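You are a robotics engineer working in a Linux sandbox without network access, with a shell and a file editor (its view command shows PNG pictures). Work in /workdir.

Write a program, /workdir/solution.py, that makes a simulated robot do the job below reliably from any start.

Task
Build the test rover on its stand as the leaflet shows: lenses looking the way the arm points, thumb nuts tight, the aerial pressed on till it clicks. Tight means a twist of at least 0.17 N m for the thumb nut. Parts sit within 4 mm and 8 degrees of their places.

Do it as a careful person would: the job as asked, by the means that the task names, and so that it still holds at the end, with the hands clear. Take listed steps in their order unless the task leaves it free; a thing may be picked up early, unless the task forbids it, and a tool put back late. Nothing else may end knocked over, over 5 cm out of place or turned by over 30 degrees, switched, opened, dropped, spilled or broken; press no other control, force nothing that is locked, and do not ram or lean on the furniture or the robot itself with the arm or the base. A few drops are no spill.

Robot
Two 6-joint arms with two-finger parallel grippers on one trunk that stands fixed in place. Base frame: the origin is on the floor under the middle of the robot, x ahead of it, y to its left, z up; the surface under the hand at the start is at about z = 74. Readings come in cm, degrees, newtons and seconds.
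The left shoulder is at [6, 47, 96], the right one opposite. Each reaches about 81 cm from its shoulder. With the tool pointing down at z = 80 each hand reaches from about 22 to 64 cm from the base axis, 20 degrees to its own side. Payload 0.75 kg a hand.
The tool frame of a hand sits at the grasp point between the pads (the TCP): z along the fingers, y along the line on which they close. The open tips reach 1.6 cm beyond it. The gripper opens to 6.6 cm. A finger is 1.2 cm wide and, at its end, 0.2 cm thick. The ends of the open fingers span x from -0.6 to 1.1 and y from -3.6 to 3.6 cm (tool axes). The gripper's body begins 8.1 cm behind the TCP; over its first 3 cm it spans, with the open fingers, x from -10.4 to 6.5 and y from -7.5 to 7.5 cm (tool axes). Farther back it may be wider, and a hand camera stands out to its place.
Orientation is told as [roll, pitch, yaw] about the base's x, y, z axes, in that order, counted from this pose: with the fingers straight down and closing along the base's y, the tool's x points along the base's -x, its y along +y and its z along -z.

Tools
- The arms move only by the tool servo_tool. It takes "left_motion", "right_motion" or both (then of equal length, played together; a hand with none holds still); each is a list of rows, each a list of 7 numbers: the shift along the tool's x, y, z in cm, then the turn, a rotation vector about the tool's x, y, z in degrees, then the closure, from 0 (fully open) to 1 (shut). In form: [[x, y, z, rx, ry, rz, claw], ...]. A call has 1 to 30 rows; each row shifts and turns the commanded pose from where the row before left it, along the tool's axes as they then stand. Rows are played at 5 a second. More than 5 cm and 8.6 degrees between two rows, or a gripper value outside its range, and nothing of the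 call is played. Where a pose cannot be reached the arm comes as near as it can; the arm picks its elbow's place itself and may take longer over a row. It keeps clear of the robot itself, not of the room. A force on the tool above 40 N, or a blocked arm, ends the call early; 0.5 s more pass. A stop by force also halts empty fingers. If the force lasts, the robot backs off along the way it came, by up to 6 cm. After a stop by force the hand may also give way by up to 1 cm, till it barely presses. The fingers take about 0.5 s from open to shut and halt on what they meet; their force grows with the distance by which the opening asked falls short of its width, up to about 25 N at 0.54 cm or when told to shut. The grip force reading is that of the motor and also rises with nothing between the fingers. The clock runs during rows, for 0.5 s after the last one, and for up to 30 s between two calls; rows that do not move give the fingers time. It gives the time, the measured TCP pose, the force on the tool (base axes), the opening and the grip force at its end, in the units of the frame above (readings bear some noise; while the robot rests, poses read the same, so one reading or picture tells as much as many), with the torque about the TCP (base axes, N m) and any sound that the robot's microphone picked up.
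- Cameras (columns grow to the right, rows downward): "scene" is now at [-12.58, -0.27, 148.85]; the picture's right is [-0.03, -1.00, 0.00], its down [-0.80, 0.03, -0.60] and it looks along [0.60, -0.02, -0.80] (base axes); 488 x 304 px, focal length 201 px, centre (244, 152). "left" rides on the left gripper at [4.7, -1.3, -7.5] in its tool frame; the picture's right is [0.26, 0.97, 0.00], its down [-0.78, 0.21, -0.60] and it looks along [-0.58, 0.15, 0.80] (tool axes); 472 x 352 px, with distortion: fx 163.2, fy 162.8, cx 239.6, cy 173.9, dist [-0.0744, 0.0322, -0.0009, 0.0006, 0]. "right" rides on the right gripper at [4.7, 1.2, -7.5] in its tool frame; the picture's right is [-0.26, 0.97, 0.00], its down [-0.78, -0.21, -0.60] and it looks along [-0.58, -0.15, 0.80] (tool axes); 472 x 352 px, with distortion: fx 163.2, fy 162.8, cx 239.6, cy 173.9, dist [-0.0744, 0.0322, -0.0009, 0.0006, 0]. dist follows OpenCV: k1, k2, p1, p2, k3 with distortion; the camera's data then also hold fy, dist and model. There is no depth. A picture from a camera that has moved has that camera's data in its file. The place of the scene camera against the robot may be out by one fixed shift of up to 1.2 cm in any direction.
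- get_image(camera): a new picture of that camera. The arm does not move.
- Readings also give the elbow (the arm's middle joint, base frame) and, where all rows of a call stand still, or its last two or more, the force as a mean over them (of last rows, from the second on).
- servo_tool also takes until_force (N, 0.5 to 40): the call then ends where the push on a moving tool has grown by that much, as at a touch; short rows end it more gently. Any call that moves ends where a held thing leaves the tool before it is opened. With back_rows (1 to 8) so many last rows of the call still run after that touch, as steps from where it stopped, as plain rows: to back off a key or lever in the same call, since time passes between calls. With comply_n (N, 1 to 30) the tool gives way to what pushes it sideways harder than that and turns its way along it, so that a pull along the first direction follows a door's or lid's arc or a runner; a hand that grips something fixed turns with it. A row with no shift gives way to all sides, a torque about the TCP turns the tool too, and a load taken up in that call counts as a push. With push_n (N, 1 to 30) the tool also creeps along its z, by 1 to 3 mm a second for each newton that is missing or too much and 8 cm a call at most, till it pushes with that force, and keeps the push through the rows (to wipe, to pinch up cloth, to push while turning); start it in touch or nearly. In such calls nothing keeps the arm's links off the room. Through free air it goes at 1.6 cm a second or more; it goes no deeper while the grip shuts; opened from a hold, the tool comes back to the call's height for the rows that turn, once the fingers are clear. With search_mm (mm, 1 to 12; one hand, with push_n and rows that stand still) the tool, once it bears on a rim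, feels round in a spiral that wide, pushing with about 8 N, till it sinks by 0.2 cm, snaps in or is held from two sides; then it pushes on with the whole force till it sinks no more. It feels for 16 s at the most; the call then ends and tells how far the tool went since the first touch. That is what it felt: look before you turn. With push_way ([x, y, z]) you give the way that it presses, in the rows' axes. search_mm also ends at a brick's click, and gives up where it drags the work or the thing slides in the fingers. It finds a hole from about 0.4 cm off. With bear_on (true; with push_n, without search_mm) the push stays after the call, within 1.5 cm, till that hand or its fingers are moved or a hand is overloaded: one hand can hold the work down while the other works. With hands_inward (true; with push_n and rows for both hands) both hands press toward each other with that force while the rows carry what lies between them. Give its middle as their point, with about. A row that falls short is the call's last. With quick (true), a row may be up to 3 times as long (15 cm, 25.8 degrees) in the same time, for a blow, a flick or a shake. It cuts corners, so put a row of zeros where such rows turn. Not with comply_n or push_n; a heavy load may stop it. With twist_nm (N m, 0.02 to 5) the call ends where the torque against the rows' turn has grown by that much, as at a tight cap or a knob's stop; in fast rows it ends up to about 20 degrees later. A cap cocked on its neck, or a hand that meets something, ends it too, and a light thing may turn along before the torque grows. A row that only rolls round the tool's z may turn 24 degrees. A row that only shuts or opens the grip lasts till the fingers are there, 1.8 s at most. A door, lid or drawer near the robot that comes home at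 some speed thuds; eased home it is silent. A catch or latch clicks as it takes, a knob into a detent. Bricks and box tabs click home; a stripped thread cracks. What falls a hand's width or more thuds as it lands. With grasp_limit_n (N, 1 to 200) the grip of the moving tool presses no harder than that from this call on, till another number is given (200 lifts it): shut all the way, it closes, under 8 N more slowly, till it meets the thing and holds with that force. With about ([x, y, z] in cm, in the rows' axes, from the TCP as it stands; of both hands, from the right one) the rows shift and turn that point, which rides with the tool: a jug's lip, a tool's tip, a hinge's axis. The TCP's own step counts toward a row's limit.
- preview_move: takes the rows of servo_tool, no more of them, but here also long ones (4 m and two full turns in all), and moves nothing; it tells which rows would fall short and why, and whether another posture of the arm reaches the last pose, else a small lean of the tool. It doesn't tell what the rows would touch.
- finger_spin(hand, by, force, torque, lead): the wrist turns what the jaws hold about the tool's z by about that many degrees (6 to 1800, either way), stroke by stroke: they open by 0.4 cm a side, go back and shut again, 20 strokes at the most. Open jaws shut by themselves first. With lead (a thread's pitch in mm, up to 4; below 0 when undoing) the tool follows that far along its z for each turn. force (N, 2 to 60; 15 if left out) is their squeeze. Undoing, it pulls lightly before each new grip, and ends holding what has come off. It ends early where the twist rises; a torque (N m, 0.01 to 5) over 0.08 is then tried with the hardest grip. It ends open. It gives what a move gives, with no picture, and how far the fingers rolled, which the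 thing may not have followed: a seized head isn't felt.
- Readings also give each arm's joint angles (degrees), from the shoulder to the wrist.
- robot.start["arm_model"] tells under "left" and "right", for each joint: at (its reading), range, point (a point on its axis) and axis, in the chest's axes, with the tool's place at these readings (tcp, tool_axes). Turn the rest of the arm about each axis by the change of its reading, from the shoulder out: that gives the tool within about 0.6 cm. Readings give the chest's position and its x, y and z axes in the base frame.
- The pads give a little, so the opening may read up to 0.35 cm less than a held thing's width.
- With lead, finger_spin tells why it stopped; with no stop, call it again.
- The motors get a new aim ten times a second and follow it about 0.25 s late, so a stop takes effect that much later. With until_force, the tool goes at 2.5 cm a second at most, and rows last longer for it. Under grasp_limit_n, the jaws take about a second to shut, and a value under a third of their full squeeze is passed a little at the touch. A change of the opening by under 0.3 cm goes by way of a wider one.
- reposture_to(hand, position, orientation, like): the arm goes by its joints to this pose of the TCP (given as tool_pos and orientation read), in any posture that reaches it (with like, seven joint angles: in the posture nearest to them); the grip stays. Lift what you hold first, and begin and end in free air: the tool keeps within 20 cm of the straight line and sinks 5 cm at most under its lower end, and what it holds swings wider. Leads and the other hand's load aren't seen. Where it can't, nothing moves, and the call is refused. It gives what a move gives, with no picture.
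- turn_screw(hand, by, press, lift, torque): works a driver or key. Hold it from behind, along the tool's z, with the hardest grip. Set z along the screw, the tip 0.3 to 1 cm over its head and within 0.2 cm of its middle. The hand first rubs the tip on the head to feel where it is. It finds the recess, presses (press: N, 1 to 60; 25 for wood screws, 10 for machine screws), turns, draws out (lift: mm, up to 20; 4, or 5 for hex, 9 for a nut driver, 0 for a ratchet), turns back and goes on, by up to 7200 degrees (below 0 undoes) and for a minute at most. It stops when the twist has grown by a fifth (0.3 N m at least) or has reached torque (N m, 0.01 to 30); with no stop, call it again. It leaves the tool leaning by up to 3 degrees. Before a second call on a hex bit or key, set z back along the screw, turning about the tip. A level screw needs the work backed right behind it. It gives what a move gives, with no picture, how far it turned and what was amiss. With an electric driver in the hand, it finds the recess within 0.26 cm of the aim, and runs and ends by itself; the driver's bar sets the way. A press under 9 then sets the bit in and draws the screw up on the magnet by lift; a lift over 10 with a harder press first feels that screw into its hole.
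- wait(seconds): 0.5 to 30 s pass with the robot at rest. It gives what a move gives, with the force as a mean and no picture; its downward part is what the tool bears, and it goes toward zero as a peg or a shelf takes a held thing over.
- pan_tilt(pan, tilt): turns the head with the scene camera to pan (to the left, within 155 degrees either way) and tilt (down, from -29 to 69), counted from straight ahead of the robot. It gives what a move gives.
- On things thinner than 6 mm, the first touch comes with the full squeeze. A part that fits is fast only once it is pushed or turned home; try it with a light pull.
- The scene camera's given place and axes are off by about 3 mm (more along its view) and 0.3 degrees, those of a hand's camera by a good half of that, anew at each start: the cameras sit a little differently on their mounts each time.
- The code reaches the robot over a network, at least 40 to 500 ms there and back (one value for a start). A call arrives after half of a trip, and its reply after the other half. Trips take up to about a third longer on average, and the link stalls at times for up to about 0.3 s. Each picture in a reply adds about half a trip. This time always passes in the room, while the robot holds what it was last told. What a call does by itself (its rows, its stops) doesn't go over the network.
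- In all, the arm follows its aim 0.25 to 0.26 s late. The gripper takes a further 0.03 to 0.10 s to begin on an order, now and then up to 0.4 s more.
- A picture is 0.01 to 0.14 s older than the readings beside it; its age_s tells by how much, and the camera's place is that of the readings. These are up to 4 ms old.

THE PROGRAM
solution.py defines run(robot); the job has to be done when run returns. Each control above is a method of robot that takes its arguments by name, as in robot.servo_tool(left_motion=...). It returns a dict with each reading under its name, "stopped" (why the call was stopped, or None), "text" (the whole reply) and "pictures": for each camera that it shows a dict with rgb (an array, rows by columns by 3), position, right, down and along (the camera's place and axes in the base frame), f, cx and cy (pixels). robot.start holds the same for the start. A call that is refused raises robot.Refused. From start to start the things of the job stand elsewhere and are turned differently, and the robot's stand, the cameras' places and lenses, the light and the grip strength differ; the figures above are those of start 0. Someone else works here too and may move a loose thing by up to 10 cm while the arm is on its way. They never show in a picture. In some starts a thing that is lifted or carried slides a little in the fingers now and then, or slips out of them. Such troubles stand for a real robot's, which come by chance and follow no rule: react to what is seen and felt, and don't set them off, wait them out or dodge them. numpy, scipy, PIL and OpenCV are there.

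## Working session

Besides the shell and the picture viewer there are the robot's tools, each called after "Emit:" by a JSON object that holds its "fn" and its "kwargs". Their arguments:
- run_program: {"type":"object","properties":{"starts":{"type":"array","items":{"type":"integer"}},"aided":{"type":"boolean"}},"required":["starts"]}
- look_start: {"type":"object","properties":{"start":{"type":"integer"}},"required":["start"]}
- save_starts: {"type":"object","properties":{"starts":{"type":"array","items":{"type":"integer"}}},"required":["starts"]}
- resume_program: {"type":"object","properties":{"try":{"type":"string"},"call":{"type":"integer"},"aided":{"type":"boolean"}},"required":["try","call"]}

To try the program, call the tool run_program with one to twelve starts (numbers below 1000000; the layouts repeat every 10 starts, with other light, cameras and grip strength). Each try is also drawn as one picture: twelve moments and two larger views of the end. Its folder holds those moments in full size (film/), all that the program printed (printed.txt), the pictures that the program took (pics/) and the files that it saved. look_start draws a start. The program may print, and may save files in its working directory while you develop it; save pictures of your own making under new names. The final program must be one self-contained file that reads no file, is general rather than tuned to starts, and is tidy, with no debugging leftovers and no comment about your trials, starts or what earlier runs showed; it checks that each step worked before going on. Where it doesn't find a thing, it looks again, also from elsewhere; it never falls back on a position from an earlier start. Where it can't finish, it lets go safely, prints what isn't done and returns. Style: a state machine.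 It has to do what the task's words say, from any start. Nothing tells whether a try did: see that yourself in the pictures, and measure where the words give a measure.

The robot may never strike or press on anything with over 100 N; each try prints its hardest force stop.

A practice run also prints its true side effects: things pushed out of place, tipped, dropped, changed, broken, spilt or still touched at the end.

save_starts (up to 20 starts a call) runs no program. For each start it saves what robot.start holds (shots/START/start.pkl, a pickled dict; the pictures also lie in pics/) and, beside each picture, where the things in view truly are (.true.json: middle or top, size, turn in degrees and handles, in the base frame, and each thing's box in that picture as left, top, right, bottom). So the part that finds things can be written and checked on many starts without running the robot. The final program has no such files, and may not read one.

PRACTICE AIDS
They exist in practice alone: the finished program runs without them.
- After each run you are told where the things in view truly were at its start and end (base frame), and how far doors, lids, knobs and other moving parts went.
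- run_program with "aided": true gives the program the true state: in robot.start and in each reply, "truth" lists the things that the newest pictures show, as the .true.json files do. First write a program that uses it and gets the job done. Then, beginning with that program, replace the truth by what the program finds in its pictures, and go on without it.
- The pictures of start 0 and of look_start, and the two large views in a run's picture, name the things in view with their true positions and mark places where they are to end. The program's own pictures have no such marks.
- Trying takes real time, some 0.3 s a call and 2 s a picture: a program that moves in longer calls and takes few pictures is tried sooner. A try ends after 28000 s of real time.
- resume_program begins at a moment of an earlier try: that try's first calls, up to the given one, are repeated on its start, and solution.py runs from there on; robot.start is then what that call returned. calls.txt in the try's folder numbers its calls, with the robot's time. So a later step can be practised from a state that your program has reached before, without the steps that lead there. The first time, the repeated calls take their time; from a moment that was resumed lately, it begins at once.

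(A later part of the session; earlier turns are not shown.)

View /workdir/tmp/a.png

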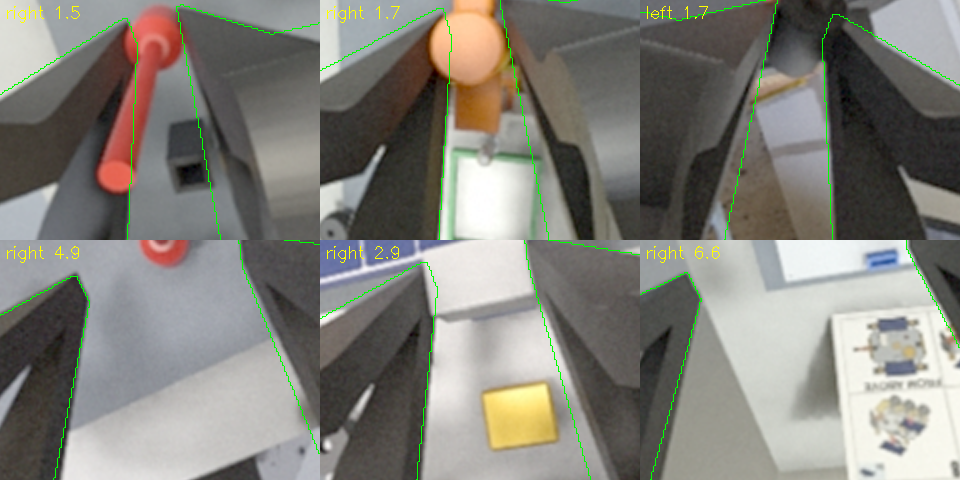

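```bash
cd /workdir; ls; ls dev src runs | head -150; wc -l src/*; cat solution.py; cat dev/harness.py
```

```text
dev
pics
runs
shots
solution.py
src
src_old
start0
tmp
dev:
__pycache__
ba.py
ba2.py
base0.py
build.py
ck.py
col.py
dbg.py
dry.py
dv.py
ed.py
em.py
fr.py
geo.py
harness.py
last.sh
lg
mont.py
mv.py
oldadjust.py
plot.py
py
refit.py
reinit.py
rover.py
see.py
sets.py
sf.py
sm
t1.py
t2.py
t3.py
t4.py
tf.py
top.py
up.py

runs:
002_start0
003_start0
004_start0
005_start0
007_start1
009_start43
009_start58
010_start43
010_start58
011_start0
011_start1
011_start43
012_start0
013_start1
014_start0
014_start1
014_start2
014_start4
014_start5
014_start7
015_start1
015_start2
016_start1
017_start0
017_start1
017_start2
017_start3
017_start4
017_start5
017_start6
017_start7
017_start8
017_start9
018_start10
018_start14
018_start15
018_start16
018_start19
019_start11
019_start12
020_start0
021_start0
021_start7
022_start0
022_start7
023_start0
024_start0
025_start0
026_start0
027_start0
027_start4
027_start9

src:
10_geometry.py
20_shapes.py
30_models.py
40_vision.py
50_arm.py
55_parts.py
60_world.py
65_find.py
70_plan.py
75_move.py
78_scout.py
80_build.py
   110 src/10_geometry.py
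   249 src/20_shapes.py
   136 src/30_models.py
   254 src/40_vision.py
   169 src/50_arm.py
   120 src/55_parts.py
   184 src/60_world.py
   248 src/65_find.py
   294 src/70_plan.py
   142 src/75_move.py
    85 src/78_scout.py
   399 src/80_build.py
  2390 total
import sys; sys.path.insert(0,'/workdir/dev')
from harness import *
def run(robot):
    skipping((1,2)); G['most']=8
    main(robot)
# development wrapper: logging, truth-based finding, checkpoints
import sys,os,pickle,time,json,glob,traceback; sys.path.insert(0,'/workdir/dev')
from rover import *
import rover
np.set_printoptions(precision=2,suppress=True,linewidth=220)
K={'rover chassis':CHASSIS,'wheel leg':LEG,'rover battery':BATTERY,'rover computer':COMPUTER,'rover deck':DECK,'solar wing':WING,'camera mast':MAST,'camera head':HEAD,'dish aerial':DISH,'coring arm':CORER,'thumb nut':NUT,'whip aerial':WHIP}
KINDS={k.name:k for k in list(K.values())+[NUT,WHIP]}
T0=time.time(); G={'n':0,'pic':0,'truth':None,'B':None,'t':0}; LOG=[]
def say(*a): print('[%d %ds %ds]'%(G['n'],G['t'],time.time()-T0),*a,flush=True)
class Spy:
    def __init__(s,r): s.r=r; s.start=r.start; s.Refused=r.Refused
    def __getattr__(s,k):
        def f(**a):
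            r=getattr(s.r,k)(**a); G['n']+=1; G['t']=r.get('time',G['t'])
            if r.get('truth'):
                old=[t for t in G['truth'] or [] if t['name'] not in [x['name'] for x in r['truth']] or (t['name'] in('wheel leg','solar wing') and t not in r['truth'])]; G['truth']=r['truth']+old[:30]
            if k=='get_image': G['last']=r['pictures'][a['camera']]
            if r.get('stopped'): say('STOPPED',r['stopped'])
            odd=[l for l in r['text'].split('\n') if l and not l.startswith(('left_','right_','time','chest','head pan','left joints','right joints','truth','stops so far','stopped in'))]
            if odd and k!='get_image': say('TEXT',odd)
            return r
        return f
def tw(a,b,p): t=twist_between(a,b,p); return np.r_[np.degrees(t[:3]).round(1),t[3:]]
def true_of(part):
    c=[t for t in G['truth'] or [] if K.get(t['name']) is part.kind]
    if not c or G['B'] is None: return ''
    p=carry(G['B'],part.centre); t=min(c,key=lambda t:norm(t['centre']-p))
    return 'est-true %s yaw %.0f/%.0f tilt %.0f/%.0f'%(p-t['centre'],np.degrees(np.arctan2(part.pose[1,0],part.pose[0,0])),t['yaw'],np.degrees(np.arccos(min(1,part.pose[2,2]))),t['tilt'])
def wrap(cls,name):
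    def deco(f):
        old=getattr(cls,name); setattr(cls,name,lambda s,*a,**k:f(old,s,*a,**k))
    return deco
@wrap(Mover,'send')
def _(old,s,arm,aims,*a,**k):
    q0,a0=arm.joints,arm.aim
    try: return old(s,arm,aims,*a,**k)
    finally: LOG.append(dict(n=G['n'],side=arm.side,q0=q0,a0=a0,aims=np.array(aims),q=arm.joints,held=arm.part and arm.part.name,by=sys._getframe(2).f_code.co_name,F=s.reply[arm.side+'_contact_force'],M=s.reply[arm.side+'_moment']))
def force(s,arm): return 'F%s M%s'%(np.round(s.reply[arm.side+'_contact_force']).astype(int),np.array(s.reply[arm.side+'_moment']))
for nm in('slide','settle'):
    def f(old,s,arm,tool,*a,nm=nm,**k):
        r=old(s,arm,tool,*a,**k); say('   ',nm,arm.side[0],'err',tw(tool,arm.tool,a[0] if nm=='settle' else tool[:3,3]),force(s,arm),seat_err()); return r
    wrap(Mover,nm)(f)
def seat_err():
    b=G['builder']
    if not b.part or not b.job: return ''
    e=tw(b.world.nearest_seat(b.job,b.part.pose),b.part.pose,b.part.pose[:3,3]); return 'seat%s'%e if norm(e[3:5])<2 else ''
@wrap(Mover,'wiggle')
def _(old,s,arm,*a): old(s,arm,*a); say('    wiggle',a,force(s,arm),seat_err())
@wrap(Mover,'press')
def _(old,s,arm,p,n): old(s,arm,p,n); say('    press',n,force(s,arm),seat_err())
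@wrap(Mover,'travel')
def _(old,s,arm,q): old(s,arm,q); say('    travel',arm.side,q.round().astype(int),'dq',arm.joints-q)
OBSERVE=World.observe
@wrap(World,'observe')
def _(old,s,arm,view):
    b=G.get('builder'); part=b and b.part; p0=view.pose; q0=part and part.pose; c=old(s,arm,view); G['pic']+=1
    say('    look',G['pic'],arm.side,'none' if c is None else '%.2f'%c.backing()[0],'cam %.1f %.2f'%(angle_between(p0,view.pose),norm(p0[:3,3]-view.centre)),
        *(['%.2f/%d'%c.backing(part),'moved',tw(q0,part.pose,part.centre),true_of(part)] if part and c and part in c.bodies else []))
    pickle.dump(dict(pic=G['last'],side=arm.side,pose=view.pose,prior=p0,past=np.packbits(view.past_fingers),mount=view.mount,tool=arm.tool,width=arm.width,n=G['n'],truth=G['truth'],B=G['B'],focus=part and part in s.parts and s.parts.index(part),
        parts=[(p.name,p.pose,bool(s.holder(p)),p.job is not None) for p in s.parts]),open('p%03d.pkl'%G['pic'],'wb'))
    return c
@wrap(Planner,'route')
def _(old,s,most=3):
    t=time.time(); c,r=old(s,most)
    if most: say('  route %.1f (%.1fs)'%(c,time.time()-t),[(x.arm.side,float(x.width),'HERE SEAT REST AIR'.split()[x.station.role],'tilt %.0f'%np.degrees(np.arccos(-(x.station.pose@x.grip)[2,2]))) for x in r])
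    return c,r
class P(pickle.Pickler):
    def persistent_id(s,o):
        if isinstance(o,Spy): return ('robot',)
        if isinstance(o,Kind): return ('kind',o.name)
        if isinstance(o,Shape): return ('shape',next((k for k,v in KINDS.items() if v.shape is o),None))
class U(pickle.Unpickler):
    def persistent_load(s,i): return G.get('robot') if i[0]=='robot' else KINDS[i[1]] if i[0]=='kind' else i[1] and KINDS[i[1]].shape
def restore(f):
    b,state,g=U(open(f,'rb')).load(); G.update(g); w=World([],b.world.arms[0].root@inverse(b.world.arms[0].shoulder)); b.world.fixed,b.world.beyond=w.fixed,w.beyond; G['builder']=b
    for o in b.world.parts+[b]:
        if o.job: o.job=min((j for st in LEAFLET for j in st if j.kind is o.job.kind),key=lambda j:abs(j.x-o.job.x)+abs(j.y-o.job.y))
    return b,getattr(b,state)
def watch(b):
    for nm in 'survey choose search inspect plan pick hand_over set_down rake fit tighten click check recover finish'.split():
        if hasattr(Builder,nm):
            def f(old,s,*a,nm=nm):
                if s.world and not a: P(open('ck_%04d_%s.pkl'%(G['n'],nm),'wb')).dump((s,nm,{k:G[k] for k in('n','pic','B')}))
                say(nm.upper(),s.part and s.part.name,['','aside','rake'][s.purpose],s.job and s.job[2:4],*a)
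                if G.get('stop') and G['stop'](s,nm): return None
                r=old(s,*a)
                if nm=='check' and s.part.job: say('  SEATED?',s.part.name,tw(s.world.nearest_seat(s.job,s.part.pose),s.part.pose,s.part.pose[:3,3]))
                return r
            wrap(Builder,nm)(f)
@wrap(Scout,'admit')
def _(old,s,p,g):
    old(s,p,g); say('  admit',p.name,p.centre.round(1),'%.2f'%g.backing,true_of(p) or 'up %.2f'%p.pose[2,2])
def truth_of(s):
    seen={}
    for c in ['scene','left','right']:
        for t in json.load(open(f'/workdir/shots/{s%10}/pics/000_{c}.true.json'))['things']: seen[(t['name'],tuple(t['centre']))]=t
    return list(seen.values())
def bench_of(s):
    d=[t for t in truth_of(s) if t['name']=='rover deck'][0]['centre']; return shift(d[0]-4.5,d[1]+34,75)
def world_of(s,start):
    Bi=inverse(bench_of(s)); w=World([Arm(h,start,Bi) for h in('left','right')],Bi)
    for t in truth_of(s):
        k=K[t['name']]; w.add(Part(k,Bi@shift(*t['centre'])@turn(EZ,t['yaw'])@turn(EY,t['tilt'])@shift(*-k.shape.middle)),RESTING); w.parts[-1].odd=t['tilt']>0
    return w
def tr(t):
    say('TROUBLE',t,'in',[f.name for f in traceback.extract_tb(t.__traceback__) if 'rover' in f.filename][1:])
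    G['tr']=G.get('tr',0)+1
    if G['tr']>G.get('most',99): raise SystemError
rover.DEV_TROUBLE=tr; rover.DEV_SAY=say
@wrap(Scout,'find_in_hand')
def _(old,s,arm,v):
    g=arm.grip; r=old(s,arm,v); say('    in_hand',r,tw(np.eye(4),inverse(g)@arm.grip,np.zeros(3)),np.array([d[0] for d in DEV[-5:]])); return r
def main(robot,begin=None,resume=None,stop=None):
    G['robot']=spy=Spy(robot); G['stop']=stop; s=int(os.getcwd().split('start')[-1].split('_')[0]); G['B']=bench_of(s); G['s']=s
    watch(None)
    try:
        if resume: b,state=restore(resume)
        else: G['builder']=b=Builder(spy); state=None
        if begin: state=begin(b) or state
        b.run(state or b.survey)
    except Exception: print(traceback.format_exc()[-1500:])
    pickle.dump(LOG,open('moves.pkl','wb')); say('END cpu %.0f'%time.process_time()); print(' '*G.get('pad',3000))
def skipping(skip):
    old=World.open_steps; World.open_steps=lambda s:[st for st in old(s) if not any(st[0] in LEAFLET[i] for i in skip)]
def side_view(b,o,p,elev,dist=13,seen=()):
    C=frame(Rotation.random(9000,random_state=1).as_matrix(),p)@shift(z=-dist)@turn(EX,-18); q=o.solve(C@inverse(o.mount)); d=unit(C[:,:3,3]-p)
    c=strain(q)+abs(q-o.joints).max(1)/100+10*abs(d[:,2]-elev)+sum(4*np.maximum(d@e,0)**2 for e in seen)
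    for i in np.argsort(c)[:300]:
        if np.isfinite(c[i]) and clearance(b.world.obstacles(),*o.balls(q[i],6.6),3)>1.5: b.mover.open(o,6.6); b.mover.travel(o,q[i]); b.mover.look(o); say('SHOWN',G['pic']); return d[i]
def by_truth(b):
    b.world=world_of(G['s'],b.robot.start); b.mover=Mover(b.robot,b.world)
    b.scout=Scout(b.mover)
    for a in b.world.arms: b.mover.anchor(a); b.mover.look(a)
    return b.choose
```

```bash
cd /workdir; cat src/80_build.py
```

```text
# ---------------------------------------------------------------- the state machine

NUDGED = spread((0.3, 0.3, 0.7), (0.1, 0.1, 0.02))
FINE = np.array([0.09, 0.09, 0.35])
NUT_OPENING = 4.2
MOST_TROUBLES = 7
# What a part is taken for.
FIT, ASIDE, RAKE = range(3)


class Builder:
    """Each state is a method that does one step and gives the next state."""

    def __init__(self, robot):
        self.robot, self.world, self.mover, self.scout = robot, None, None, None
        self.job = self.part = self.route = self.stranded = None
        self.purpose, self.troubles = FIT, Counter()

    def run(self, state):
        while state:
            try:
                state = state()
            except (Trouble, self.robot.Refused) as trouble:
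                DEV_TROUBLE(trouble)  # DEV
                self.troubles[self.job] += 1
                state = self.recover if self.troubles[self.job] < MOST_TROUBLES + 6 else self.report

    # ---- bookkeeping

    def route_to_seat(self, part, job, regrips=3):
        return Planner(self.world, part, shift(z=job.kind.proud) @ self.world.seat(job) @ job.kind.twins).route(regrips)

    def route_aside(self, part):
        """The way to a free holder or, failing that, to a place on the mat where it can be taken again."""
        ghosts = [self.world.ghost(job) for job in self.world.open_jobs()]
        found = [Planner(self.world, part, vacant(self.world, part, part.kind.homes), ghosts).route(0)]
        for room, regrips in ((3.5, 0), (2, 0), (1, 0), (1.5, 3)):
            if found[-1][0] > 20:
                found.append(Planner(self.world, part, resting_poses(self.world, part, room, ghosts), ghosts).route(regrips))
        return min(found, key=lambda way: way[0])

    def first_of(self, parts, jobs):
        """Shares out parts among jobs. The hardest goes first, while the easy seats can still serve as holders."""
        costs = np.array([[min(self.route_to_seat(part, job, 0)[0], 20) if part.kind is job.kind else 999
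                           for job in jobs] for part in parts])
        blocks = np.array([[clearance([self.world.ghost(job)], carry(part.pose, part.shape.edges), 0, 2) < 1.5
                            for job in jobs] for part in parts])
        hindered = blocks.sum(0) > blocks

        def urgency(pair):
            part, job = parts[pair[0]], jobs[pair[1]]
            far = norm(self.world.seat(job)[:3, 3] - part.centre) / 10 + self.world.seat(job)[0, 3] / 5
            return (costs[pair] < 999, not hindered[pair], blocks[pair[0]].any(),
                    costs[pair] + far - 5 * self.troubles[job] - 8 * part.moves)

        row, column = max(zip(*linear_sum_assignment(costs + 30 * hindered * blocks.any(1)[:, None])), key=urgency)
        return parts[row], jobs[column]

    def begin(self, part, purpose):
        self.part, self.purpose = part, purpose
        part.moves += 1
        return self.plan if part.kind.at_home(part.pose) and part.moves == 1 else self.inspect

    # ---- states

    def survey(self):
        picture, fixed = self.robot.start["pictures"]["scene"], World([]).fixed
        for pan in (0, -20, 20, None):
            base = find_bench(picture, fixed)
            if base is not None:
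                break
            if pan is None:
                print("Not done: the stand was not found, so nothing is built.")
                return None
            self.robot.pan_tilt(pan=pan, tilt=48)
            picture = self.robot.get_image(camera="scene")["pictures"]["scene"]
        self.world = World([Arm(side, self.robot.start, base) for side in ("left", "right")], base)
        self.mover = Mover(self.robot, self.world)
        self.scout = Scout(self.mover)
        for arm in self.world.arms:
            self.mover.look(arm)
        for _ in range(2):
            if any(map(self.world.lacks, Scout.BY_SIZE)):
                self.scout.sweep()
                self.scout.follow_up()
        return self.choose

    def choose(self):
        """Takes a job of the first open step, after clearing away what would hinder it."""
        self.part = None
        jobs = [job for step in self.world.open_steps()[:1] for job in step if self.troubles[job] < MOST_TROUBLES]
        if not jobs:
            return self.finish
        for part in self.world.fitted:
            if part.job in jobs:
                self.part, self.job = part, part.job
                return self.tighten
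        self.job = jobs[0]
        self.scout.follow_up()
        for part in sorted(self.world.loose, key=lambda part: part.moves):
            if part.moves < 4 and in_the_way(self.world, part):
                return self.begin(part, ASIDE)
        parts = [part for part in self.world.loose if any(part.kind is job.kind for job in jobs)]
        if not parts:
            return self.search
        part, self.job = self.first_of(parts, jobs)
        return self.begin(part, FIT)

    def search(self):
        self.scout.sweep()
        self.troubles[self.job] += 2
        return self.choose

    def inspect(self):
        if not self.scout.inspect(self.part):
            raise Trouble("the part is not where it was")
        return self.plan

    def plan(self):
        part, held = self.part, self.world.holder(self.part)
        if self.purpose == FIT and not held and part.kind is not WHIP and self.world.sits(part, self.job):
            part.job = self.job
            return self.choose
        if self.purpose == RAKE:
            _, self.route = Planner(self.world, part, rake_line(self.world, self.stranded) @ MAST.twins).route()
        else:
            _, self.route = self.route_to_seat(part, self.job) if self.purpose == FIT else self.route_aside(part)
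        if part.kind is NUT and not held and part.centre[0] > 6 and abs(part.centre[1]) < 14 and part.pushes < 8:
            for mast in self.world.loose if part.shunned or not self.route else ():
                if mast.kind is MAST:
                    self.stranded, part.shunned = part, []
                    return self.begin(mast, RAKE)
        if not self.route:
            if held and self.purpose == RAKE:
                self.purpose = ASIDE
            raise Trouble("no way to bring it there")
        if not held:
            return self.pick
        last = (self.fit, self.set_down, self.rake)[self.purpose]
        return {AIR: self.hand_over, REST: self.set_down, SEAT: last}[self.route[0].station.role]

    def pick(self):
        arm = self.route[0].arm
        self.mover.park(self.world.other(arm))
        self.take(self.route[0])
        self.mover.slide(arm, shift(z=lift_for(self.world, self.part, self.part.pose)) @ arm.tool)
        self.watch(arm)
        return self.plan

    def hand_over(self):
        (giver, _, _, station), stage = self.route[:2]
        self.mover.park(stage.arm)
        self.mover.travel(giver, giver.solve(station.pose @ giver.grip))
        self.watch(giver)
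        self.take(stage)
        self.mover.open(giver, giver.width + PLAY + 0.3)
        self.mover.slide(giver, giver.tool @ shift(z=-STAND_OFF))
        self.mover.park(giver)
        self.watch(stage.arm)
        return self.plan

    def set_down(self):
        arm, _, _, station = self.route[0]
        self.lower(arm, station.pose)
        if self.release(arm) < 0.55:
            self.part.misses = 2
        return self.choose if station.role == SEAT else self.inspect if self.part.misses else self.plan

    def rake(self):
        """Pushes a nut that no hand can get at along the back of the stand, with the foot of the mast."""
        (arm, _, _, station), nut, mover = self.route[0], self.stranded, self.mover
        way = rake_line(self.world, nut)[:3, 0]
        mover.park(self.world.other(arm))
        mover.travel(arm, arm.solve(shift(z=7) @ station.pose @ arm.grip))
        for height in (2.5, 0):
            self.watch(arm, height and not nut.pushes)
            mover.slide(arm, shift(z=height) @ station.pose @ arm.grip)
        mover.slide(arm, shift(*7 * way) @ station.pose @ arm.grip, 0.12)
        mover.slide(arm, shift(*8 * EZ - way) @ arm.tool)
        nut.pose, nut.pushes = shift(*6 * way) @ nut.pose, nut.pushes + 1
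        if not self.scout.inspect(nut) or nut.pushes >= 8 or pick_cost(self.world, nut, nut.pose) < 9:
            self.purpose = ASIDE
        return self.plan

    def fit(self):
        self.lower(self.route[0].arm, self.route[0].station.pose)
        return self.click if self.part.kind is WHIP else self.check

    def click(self):
        """Presses the aerial on, harder and harder, till it clicks."""
        for _ in range(7):
            self.mover.press(self.world.holder(self.part), self.part.centre, 3)
            if self.mover.clicked:
                self.part.fast = True
                return self.check
        raise Trouble("it does not click")

    def check(self):
        self.part.job = self.job
        if self.release(self.world.holder(self.part)) < 0.55 or not self.world.sits(self.part, self.job):
            self.verify(self.part)
        return self.choose

    def tighten(self):
        """Screws the nut down, stroke by stroke, till it holds against more than the twist that counts as tight."""
        nut, mover = self.part, self.mover
        arm, grips = widest_swing(self.world, nut, NUT_OPENING)
        mover.park(self.world.other(arm))
        mover.open(arm, NUT_OPENING)
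        mover.travel(arm, arm.solve(shift(*nut.pose[:3, 3] + 2 * EZ) @ grips[0]))
        if self.look(arm) < 0.5:
            self.verify(nut)
            raise Trouble("the nut was not seen")
        turned, stalls = 0, 0
        while stalls < 3 and turned < 3100:
            angle, stalled = self.stroke(arm, grips, (0, 1 / 3, 2 / 3)[stalls], 1, 0.21)
            turned, stalls = turned + angle, (stalls + 1 if angle < 60 else 1) if stalled else 0
        nut.fast = stalls == 3 or any(self.stroke(arm, grips, 0.5, 0.5, 0.17)[1] for _ in range(4))
        mover.slide(arm, shift(z=2) @ arm.tool @ shift(z=-3))
        self.world.loosen([nut], spread(0, (0, 0, 0.4)))
        self.world.loosen(self.world.fitted, NUDGED)
        mover.look(arm)
        DEV_SAY("  NUT at", (nut.pose - self.world.seat(self.job))[:3, 3], turned, stalls, nut.fast)  # DEV
        if not nut.fast:
            raise Trouble("the nut does not get tight")
        return self.choose

    def recover(self):
        """Gets the hands clear, and goes on with what they still hold."""
        holder = self.world.holder(self.part)
        if holder and holder.width < max(self.part.kind.thinnest - 0.35, 0.03):
            holder.part, holder, self.part.misses = None, None, 2
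        for arm in sorted(self.world.arms, key=lambda arm: arm is holder):
            self.mover.withdraw(arm)
        self.world.loosen(self.world.fitted, NUDGED)
        if not holder:
            return self.choose
        if self.troubles[self.job] >= MOST_TROUBLES:
            self.purpose = ASIDE
        self.watch(holder)
        return self.plan

    def finish(self):
        for arm in self.world.arms:
            self.mover.park(arm)
        return self.report

    def report(self):
        for name, count in Counter(job.kind.name for step in self.world.open_steps() for job in step).items():
            print(f"Not done: {count} x {name}")

    # ---- handling

    def opening(self, tool, width):
        """The widest opening for which there is room on the way to a grip."""
        widths = np.minimum(width + np.array([PLAY, 1.7, 2.4, 3.4]), WIDE_OPEN)
        tools = tool @ frame(position=np.outer((0, -1.5, -3, -STAND_OFF), EZ))
        gaps = hand_gaps(self.world.obstacles(), tools[:, None], widths, 0.8).min(0)
        return widths[gaps > gaps.max() - 0.05][-1]

    def backing(self, contour):
        """How well a picture bears out the part's pose."""
        backing, count = contour.backing(self.part) if contour else (0, 99)
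        return (backing * count + 0.6 * 8) / (count + 8)

    def look(self, arm):
        return self.backing(self.mover.look(arm))

    def watch(self, arm, aside=False):
        """Looks at what the hand holds, which may have slid or swung in the fingers; also with the other hand."""
        before = arm.grip
        self.world.loosen([self.part], arm.slack() / 4)
        seen = list(filter(None, [self.mover.look(arm)]))
        for distance in (17, 22, 28) if aside else ():
            if len(seen) < 2:
                seen += self.scout.view(self.part.pose[:3, 3], distance, seen, [self.world.other(arm)])
        seen = [contour for contour in seen if contour.backing(self.part)[1] > 10]
        if seen and min(map(self.backing, seen)) < 0.72 and self.scout.find_in_hand(arm, seen):
            self.world.restart(self.part, arm.slack())
            for eye in self.world.arms if aside else [arm]:
                self.look(eye)
        if aside:
            self.mover.park(self.world.other(arm))
        if angle_between(before, arm.grip) > 12:
            raise Trouble("it has turned in the fingers")

    def take(self, stage):
        arm, part, mover = stage.arm, self.part, self.mover
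        giver = self.world.holder(part)
        mover.open(arm, stage.width + 1.5 if giver else self.opening(part.pose @ stage.grip, stage.width))
        mover.travel(arm, arm.solve(part.pose @ stage.grip @ shift(z=-STAND_OFF)))
        for back in (2.8, 0):
            self.world.loosen([part], NUDGED)
            if self.look(arm) < 0.5:
                raise Trouble("the part is not where it was")
            tool = part.pose @ stage.grip @ shift(z=-back)
            mover.slide(arm, tool, 0.25, free=back > 0)
        part.shunned.append(stage.grip)
        mover.settle(arm, tool, tool[:3, 3], -2.8 * tool[:3, 2], 0.25, 2)
        mover.send(arm, [arm.aim] * 5, np.r_[np.linspace(arm.claw, claw_for(stage.width - 0.4), 4)[1:], 1, 1])
        if not max(stage.width - 0.6, 0.03) < arm.width < stage.width + 0.3:
            raise Trouble("the grip missed")
        part.shunned.pop()
        if giver:
            giver.part = None
        off = twist_between(np.eye(4), inverse(part.pose @ stage.grip) @ arm.tool, np.zeros(3))
        arm.part, arm.grip = part, stage.grip @ screw(off * (0, 1, 0, 1, 0, 1))
        self.world.restart(part, arm.slack())

    def lower(self, arm, pose):
        """Brings the held part over a place and down into it. A seat on the rover may move with each picture."""
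        part, kind, mover = self.part, self.part.kind, self.mover
        job = next((job for job in self.world.open_jobs(kind) if self.world.sits(Part(kind, pose), job)), None)
        depth, force = (kind.depth, 2) if job or kind.at_home(pose) else (0, 0)

        def target():
            return shift(z=kind.proud) @ self.world.nearest_seat(job, pose) if job else pose

        def tool_at(height):
            return shift(z=height) @ target() @ arm.grip

        def height():
            return (part.pose - target())[2, 3]

        mover.park(self.world.other(arm))
        mover.travel(arm, arm.solve(tool_at(max(lift_for(self.world, part, target()), depth + 3))))
        for attempt in range(3):
            self.watch(arm)
            mover.slide(arm, tool_at(depth + 1.5))
            self.watch(arm, depth and (attempt or not kind.stands or kind is HEAD))
            mover.slide(arm, tool_at(depth + 0.45), 0.15)
            mover.settle(arm, tool_at(depth + 0.45), target()[:3, 3], 1.5 * EZ, FINE, 3 if depth else 0)
            mover.slide(arm, tool_at(depth - 0.6), 0.12, free=False)
            if depth and height() > depth - 0.3:
                mover.wiggle(arm, 0.3)
            if not depth or height() < depth - 0.25:
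                mover.slide(arm, tool_at(-0.2), 0.15, free=False)
                mover.press(arm, target()[:3, 3], force)
                if height() > 0.2:
                    mover.wiggle(arm, 0.4)
                self.world.loosen(self.world.fitted, NUDGED)
                self.watch(arm)
                if height() < 0.25:
                    return
            mover.slide(arm, tool_at(depth + 3), free=False)
            self.world.loosen(self.world.fitted, NUDGED)
        part.shunned.append(arm.grip)
        raise Trouble("it does not go in")

    def release(self, arm):
        """Lets go and draws back. Gives how well a picture bears out that the part has stayed."""
        part, mover = self.part, self.mover
        arm.part = None
        self.world.restart(part, spread(2, 0.15))
        self.world.loosen(self.world.fitted, NUDGED)
        mover.send(arm, [arm.aim_for(arm.joints, 0)])
        mover.open(arm, self.opening(arm.tool, arm.width + 0.2))
        mover.slide(arm, arm.tool @ shift(z=-STAND_OFF))
        return self.look(arm)

    def verify(self, part):
        """Looks at a fitted part from two sides, and then afresh, before it counts as loose again."""
        self.world.loosen([part], spread(2, 0.15))
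        views, part.misses = [], 1
        for distance in (21, 23):
            views += self.scout.view(part.centre, distance, views)
        if (part.misses or not self.world.sits(part, part.job)) and not (self.scout.inspect(part) and self.world.sits(part, part.job)):
            part.job, part.fast = None, not part.kind.proud
            raise Trouble("it does not sit")

    def stroke(self, arm, grips, share, pace, twist):
        """Grips the nut so far into the swing and turns it on. Gives the angle, and whether the twist stopped it."""
        mover, tools = self.mover, shift(*self.world.seat(self.job)[:3, 3] + 0.4 * EZ) @ grips
        first = int(share * len(grips))
        back = np.linspace(angle_between(grips, arm.tool).argmin(), first, 12).round().astype(int)
        over = arm.solve(shift(z=1.8) @ tools[back])
        mover.trace(arm, [np.array([arm.joints, over[0]]), over, np.array([over[-1], arm.solve(tools[first])])],
                    (0.5, 2.5, 0.25), quick=True)
        mover.settle(arm, tools[first], tools[first, :3, 3], 1.8 * EZ, 0.3, 2)
        mover.open(arm, 0)
        if abs(arm.width - NUT.holds[0].width) > 0.5:
            raise Trouble("the grip missed")
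        try:
            mover.trace(arm, [arm.solve(tools[first:])], pace, False, twist_nm=twist)
            stalled = False
        except Stopped:
            stalled = True
        angle = 6 * (angle_between(grips, arm.tool).argmin() - first)
        DEV_SAY("  stroke", first, angle, len(grips), stalled, (arm.tool - tools[first + angle // 6])[:3, 3], arm.width, mover.reply[arm.side + "_moment"], "L%.1f" % arm.lean[5], (mover.reply["stopped"] or "")[10:90])  # DEV
        mover.open(arm, NUT_OPENING)
        return angle, stalled


def run(robot):
    builder = Builder(robot)
    builder.run(builder.survey)
DEV_TROUBLE = DEV_SAY = print  # DEV
```

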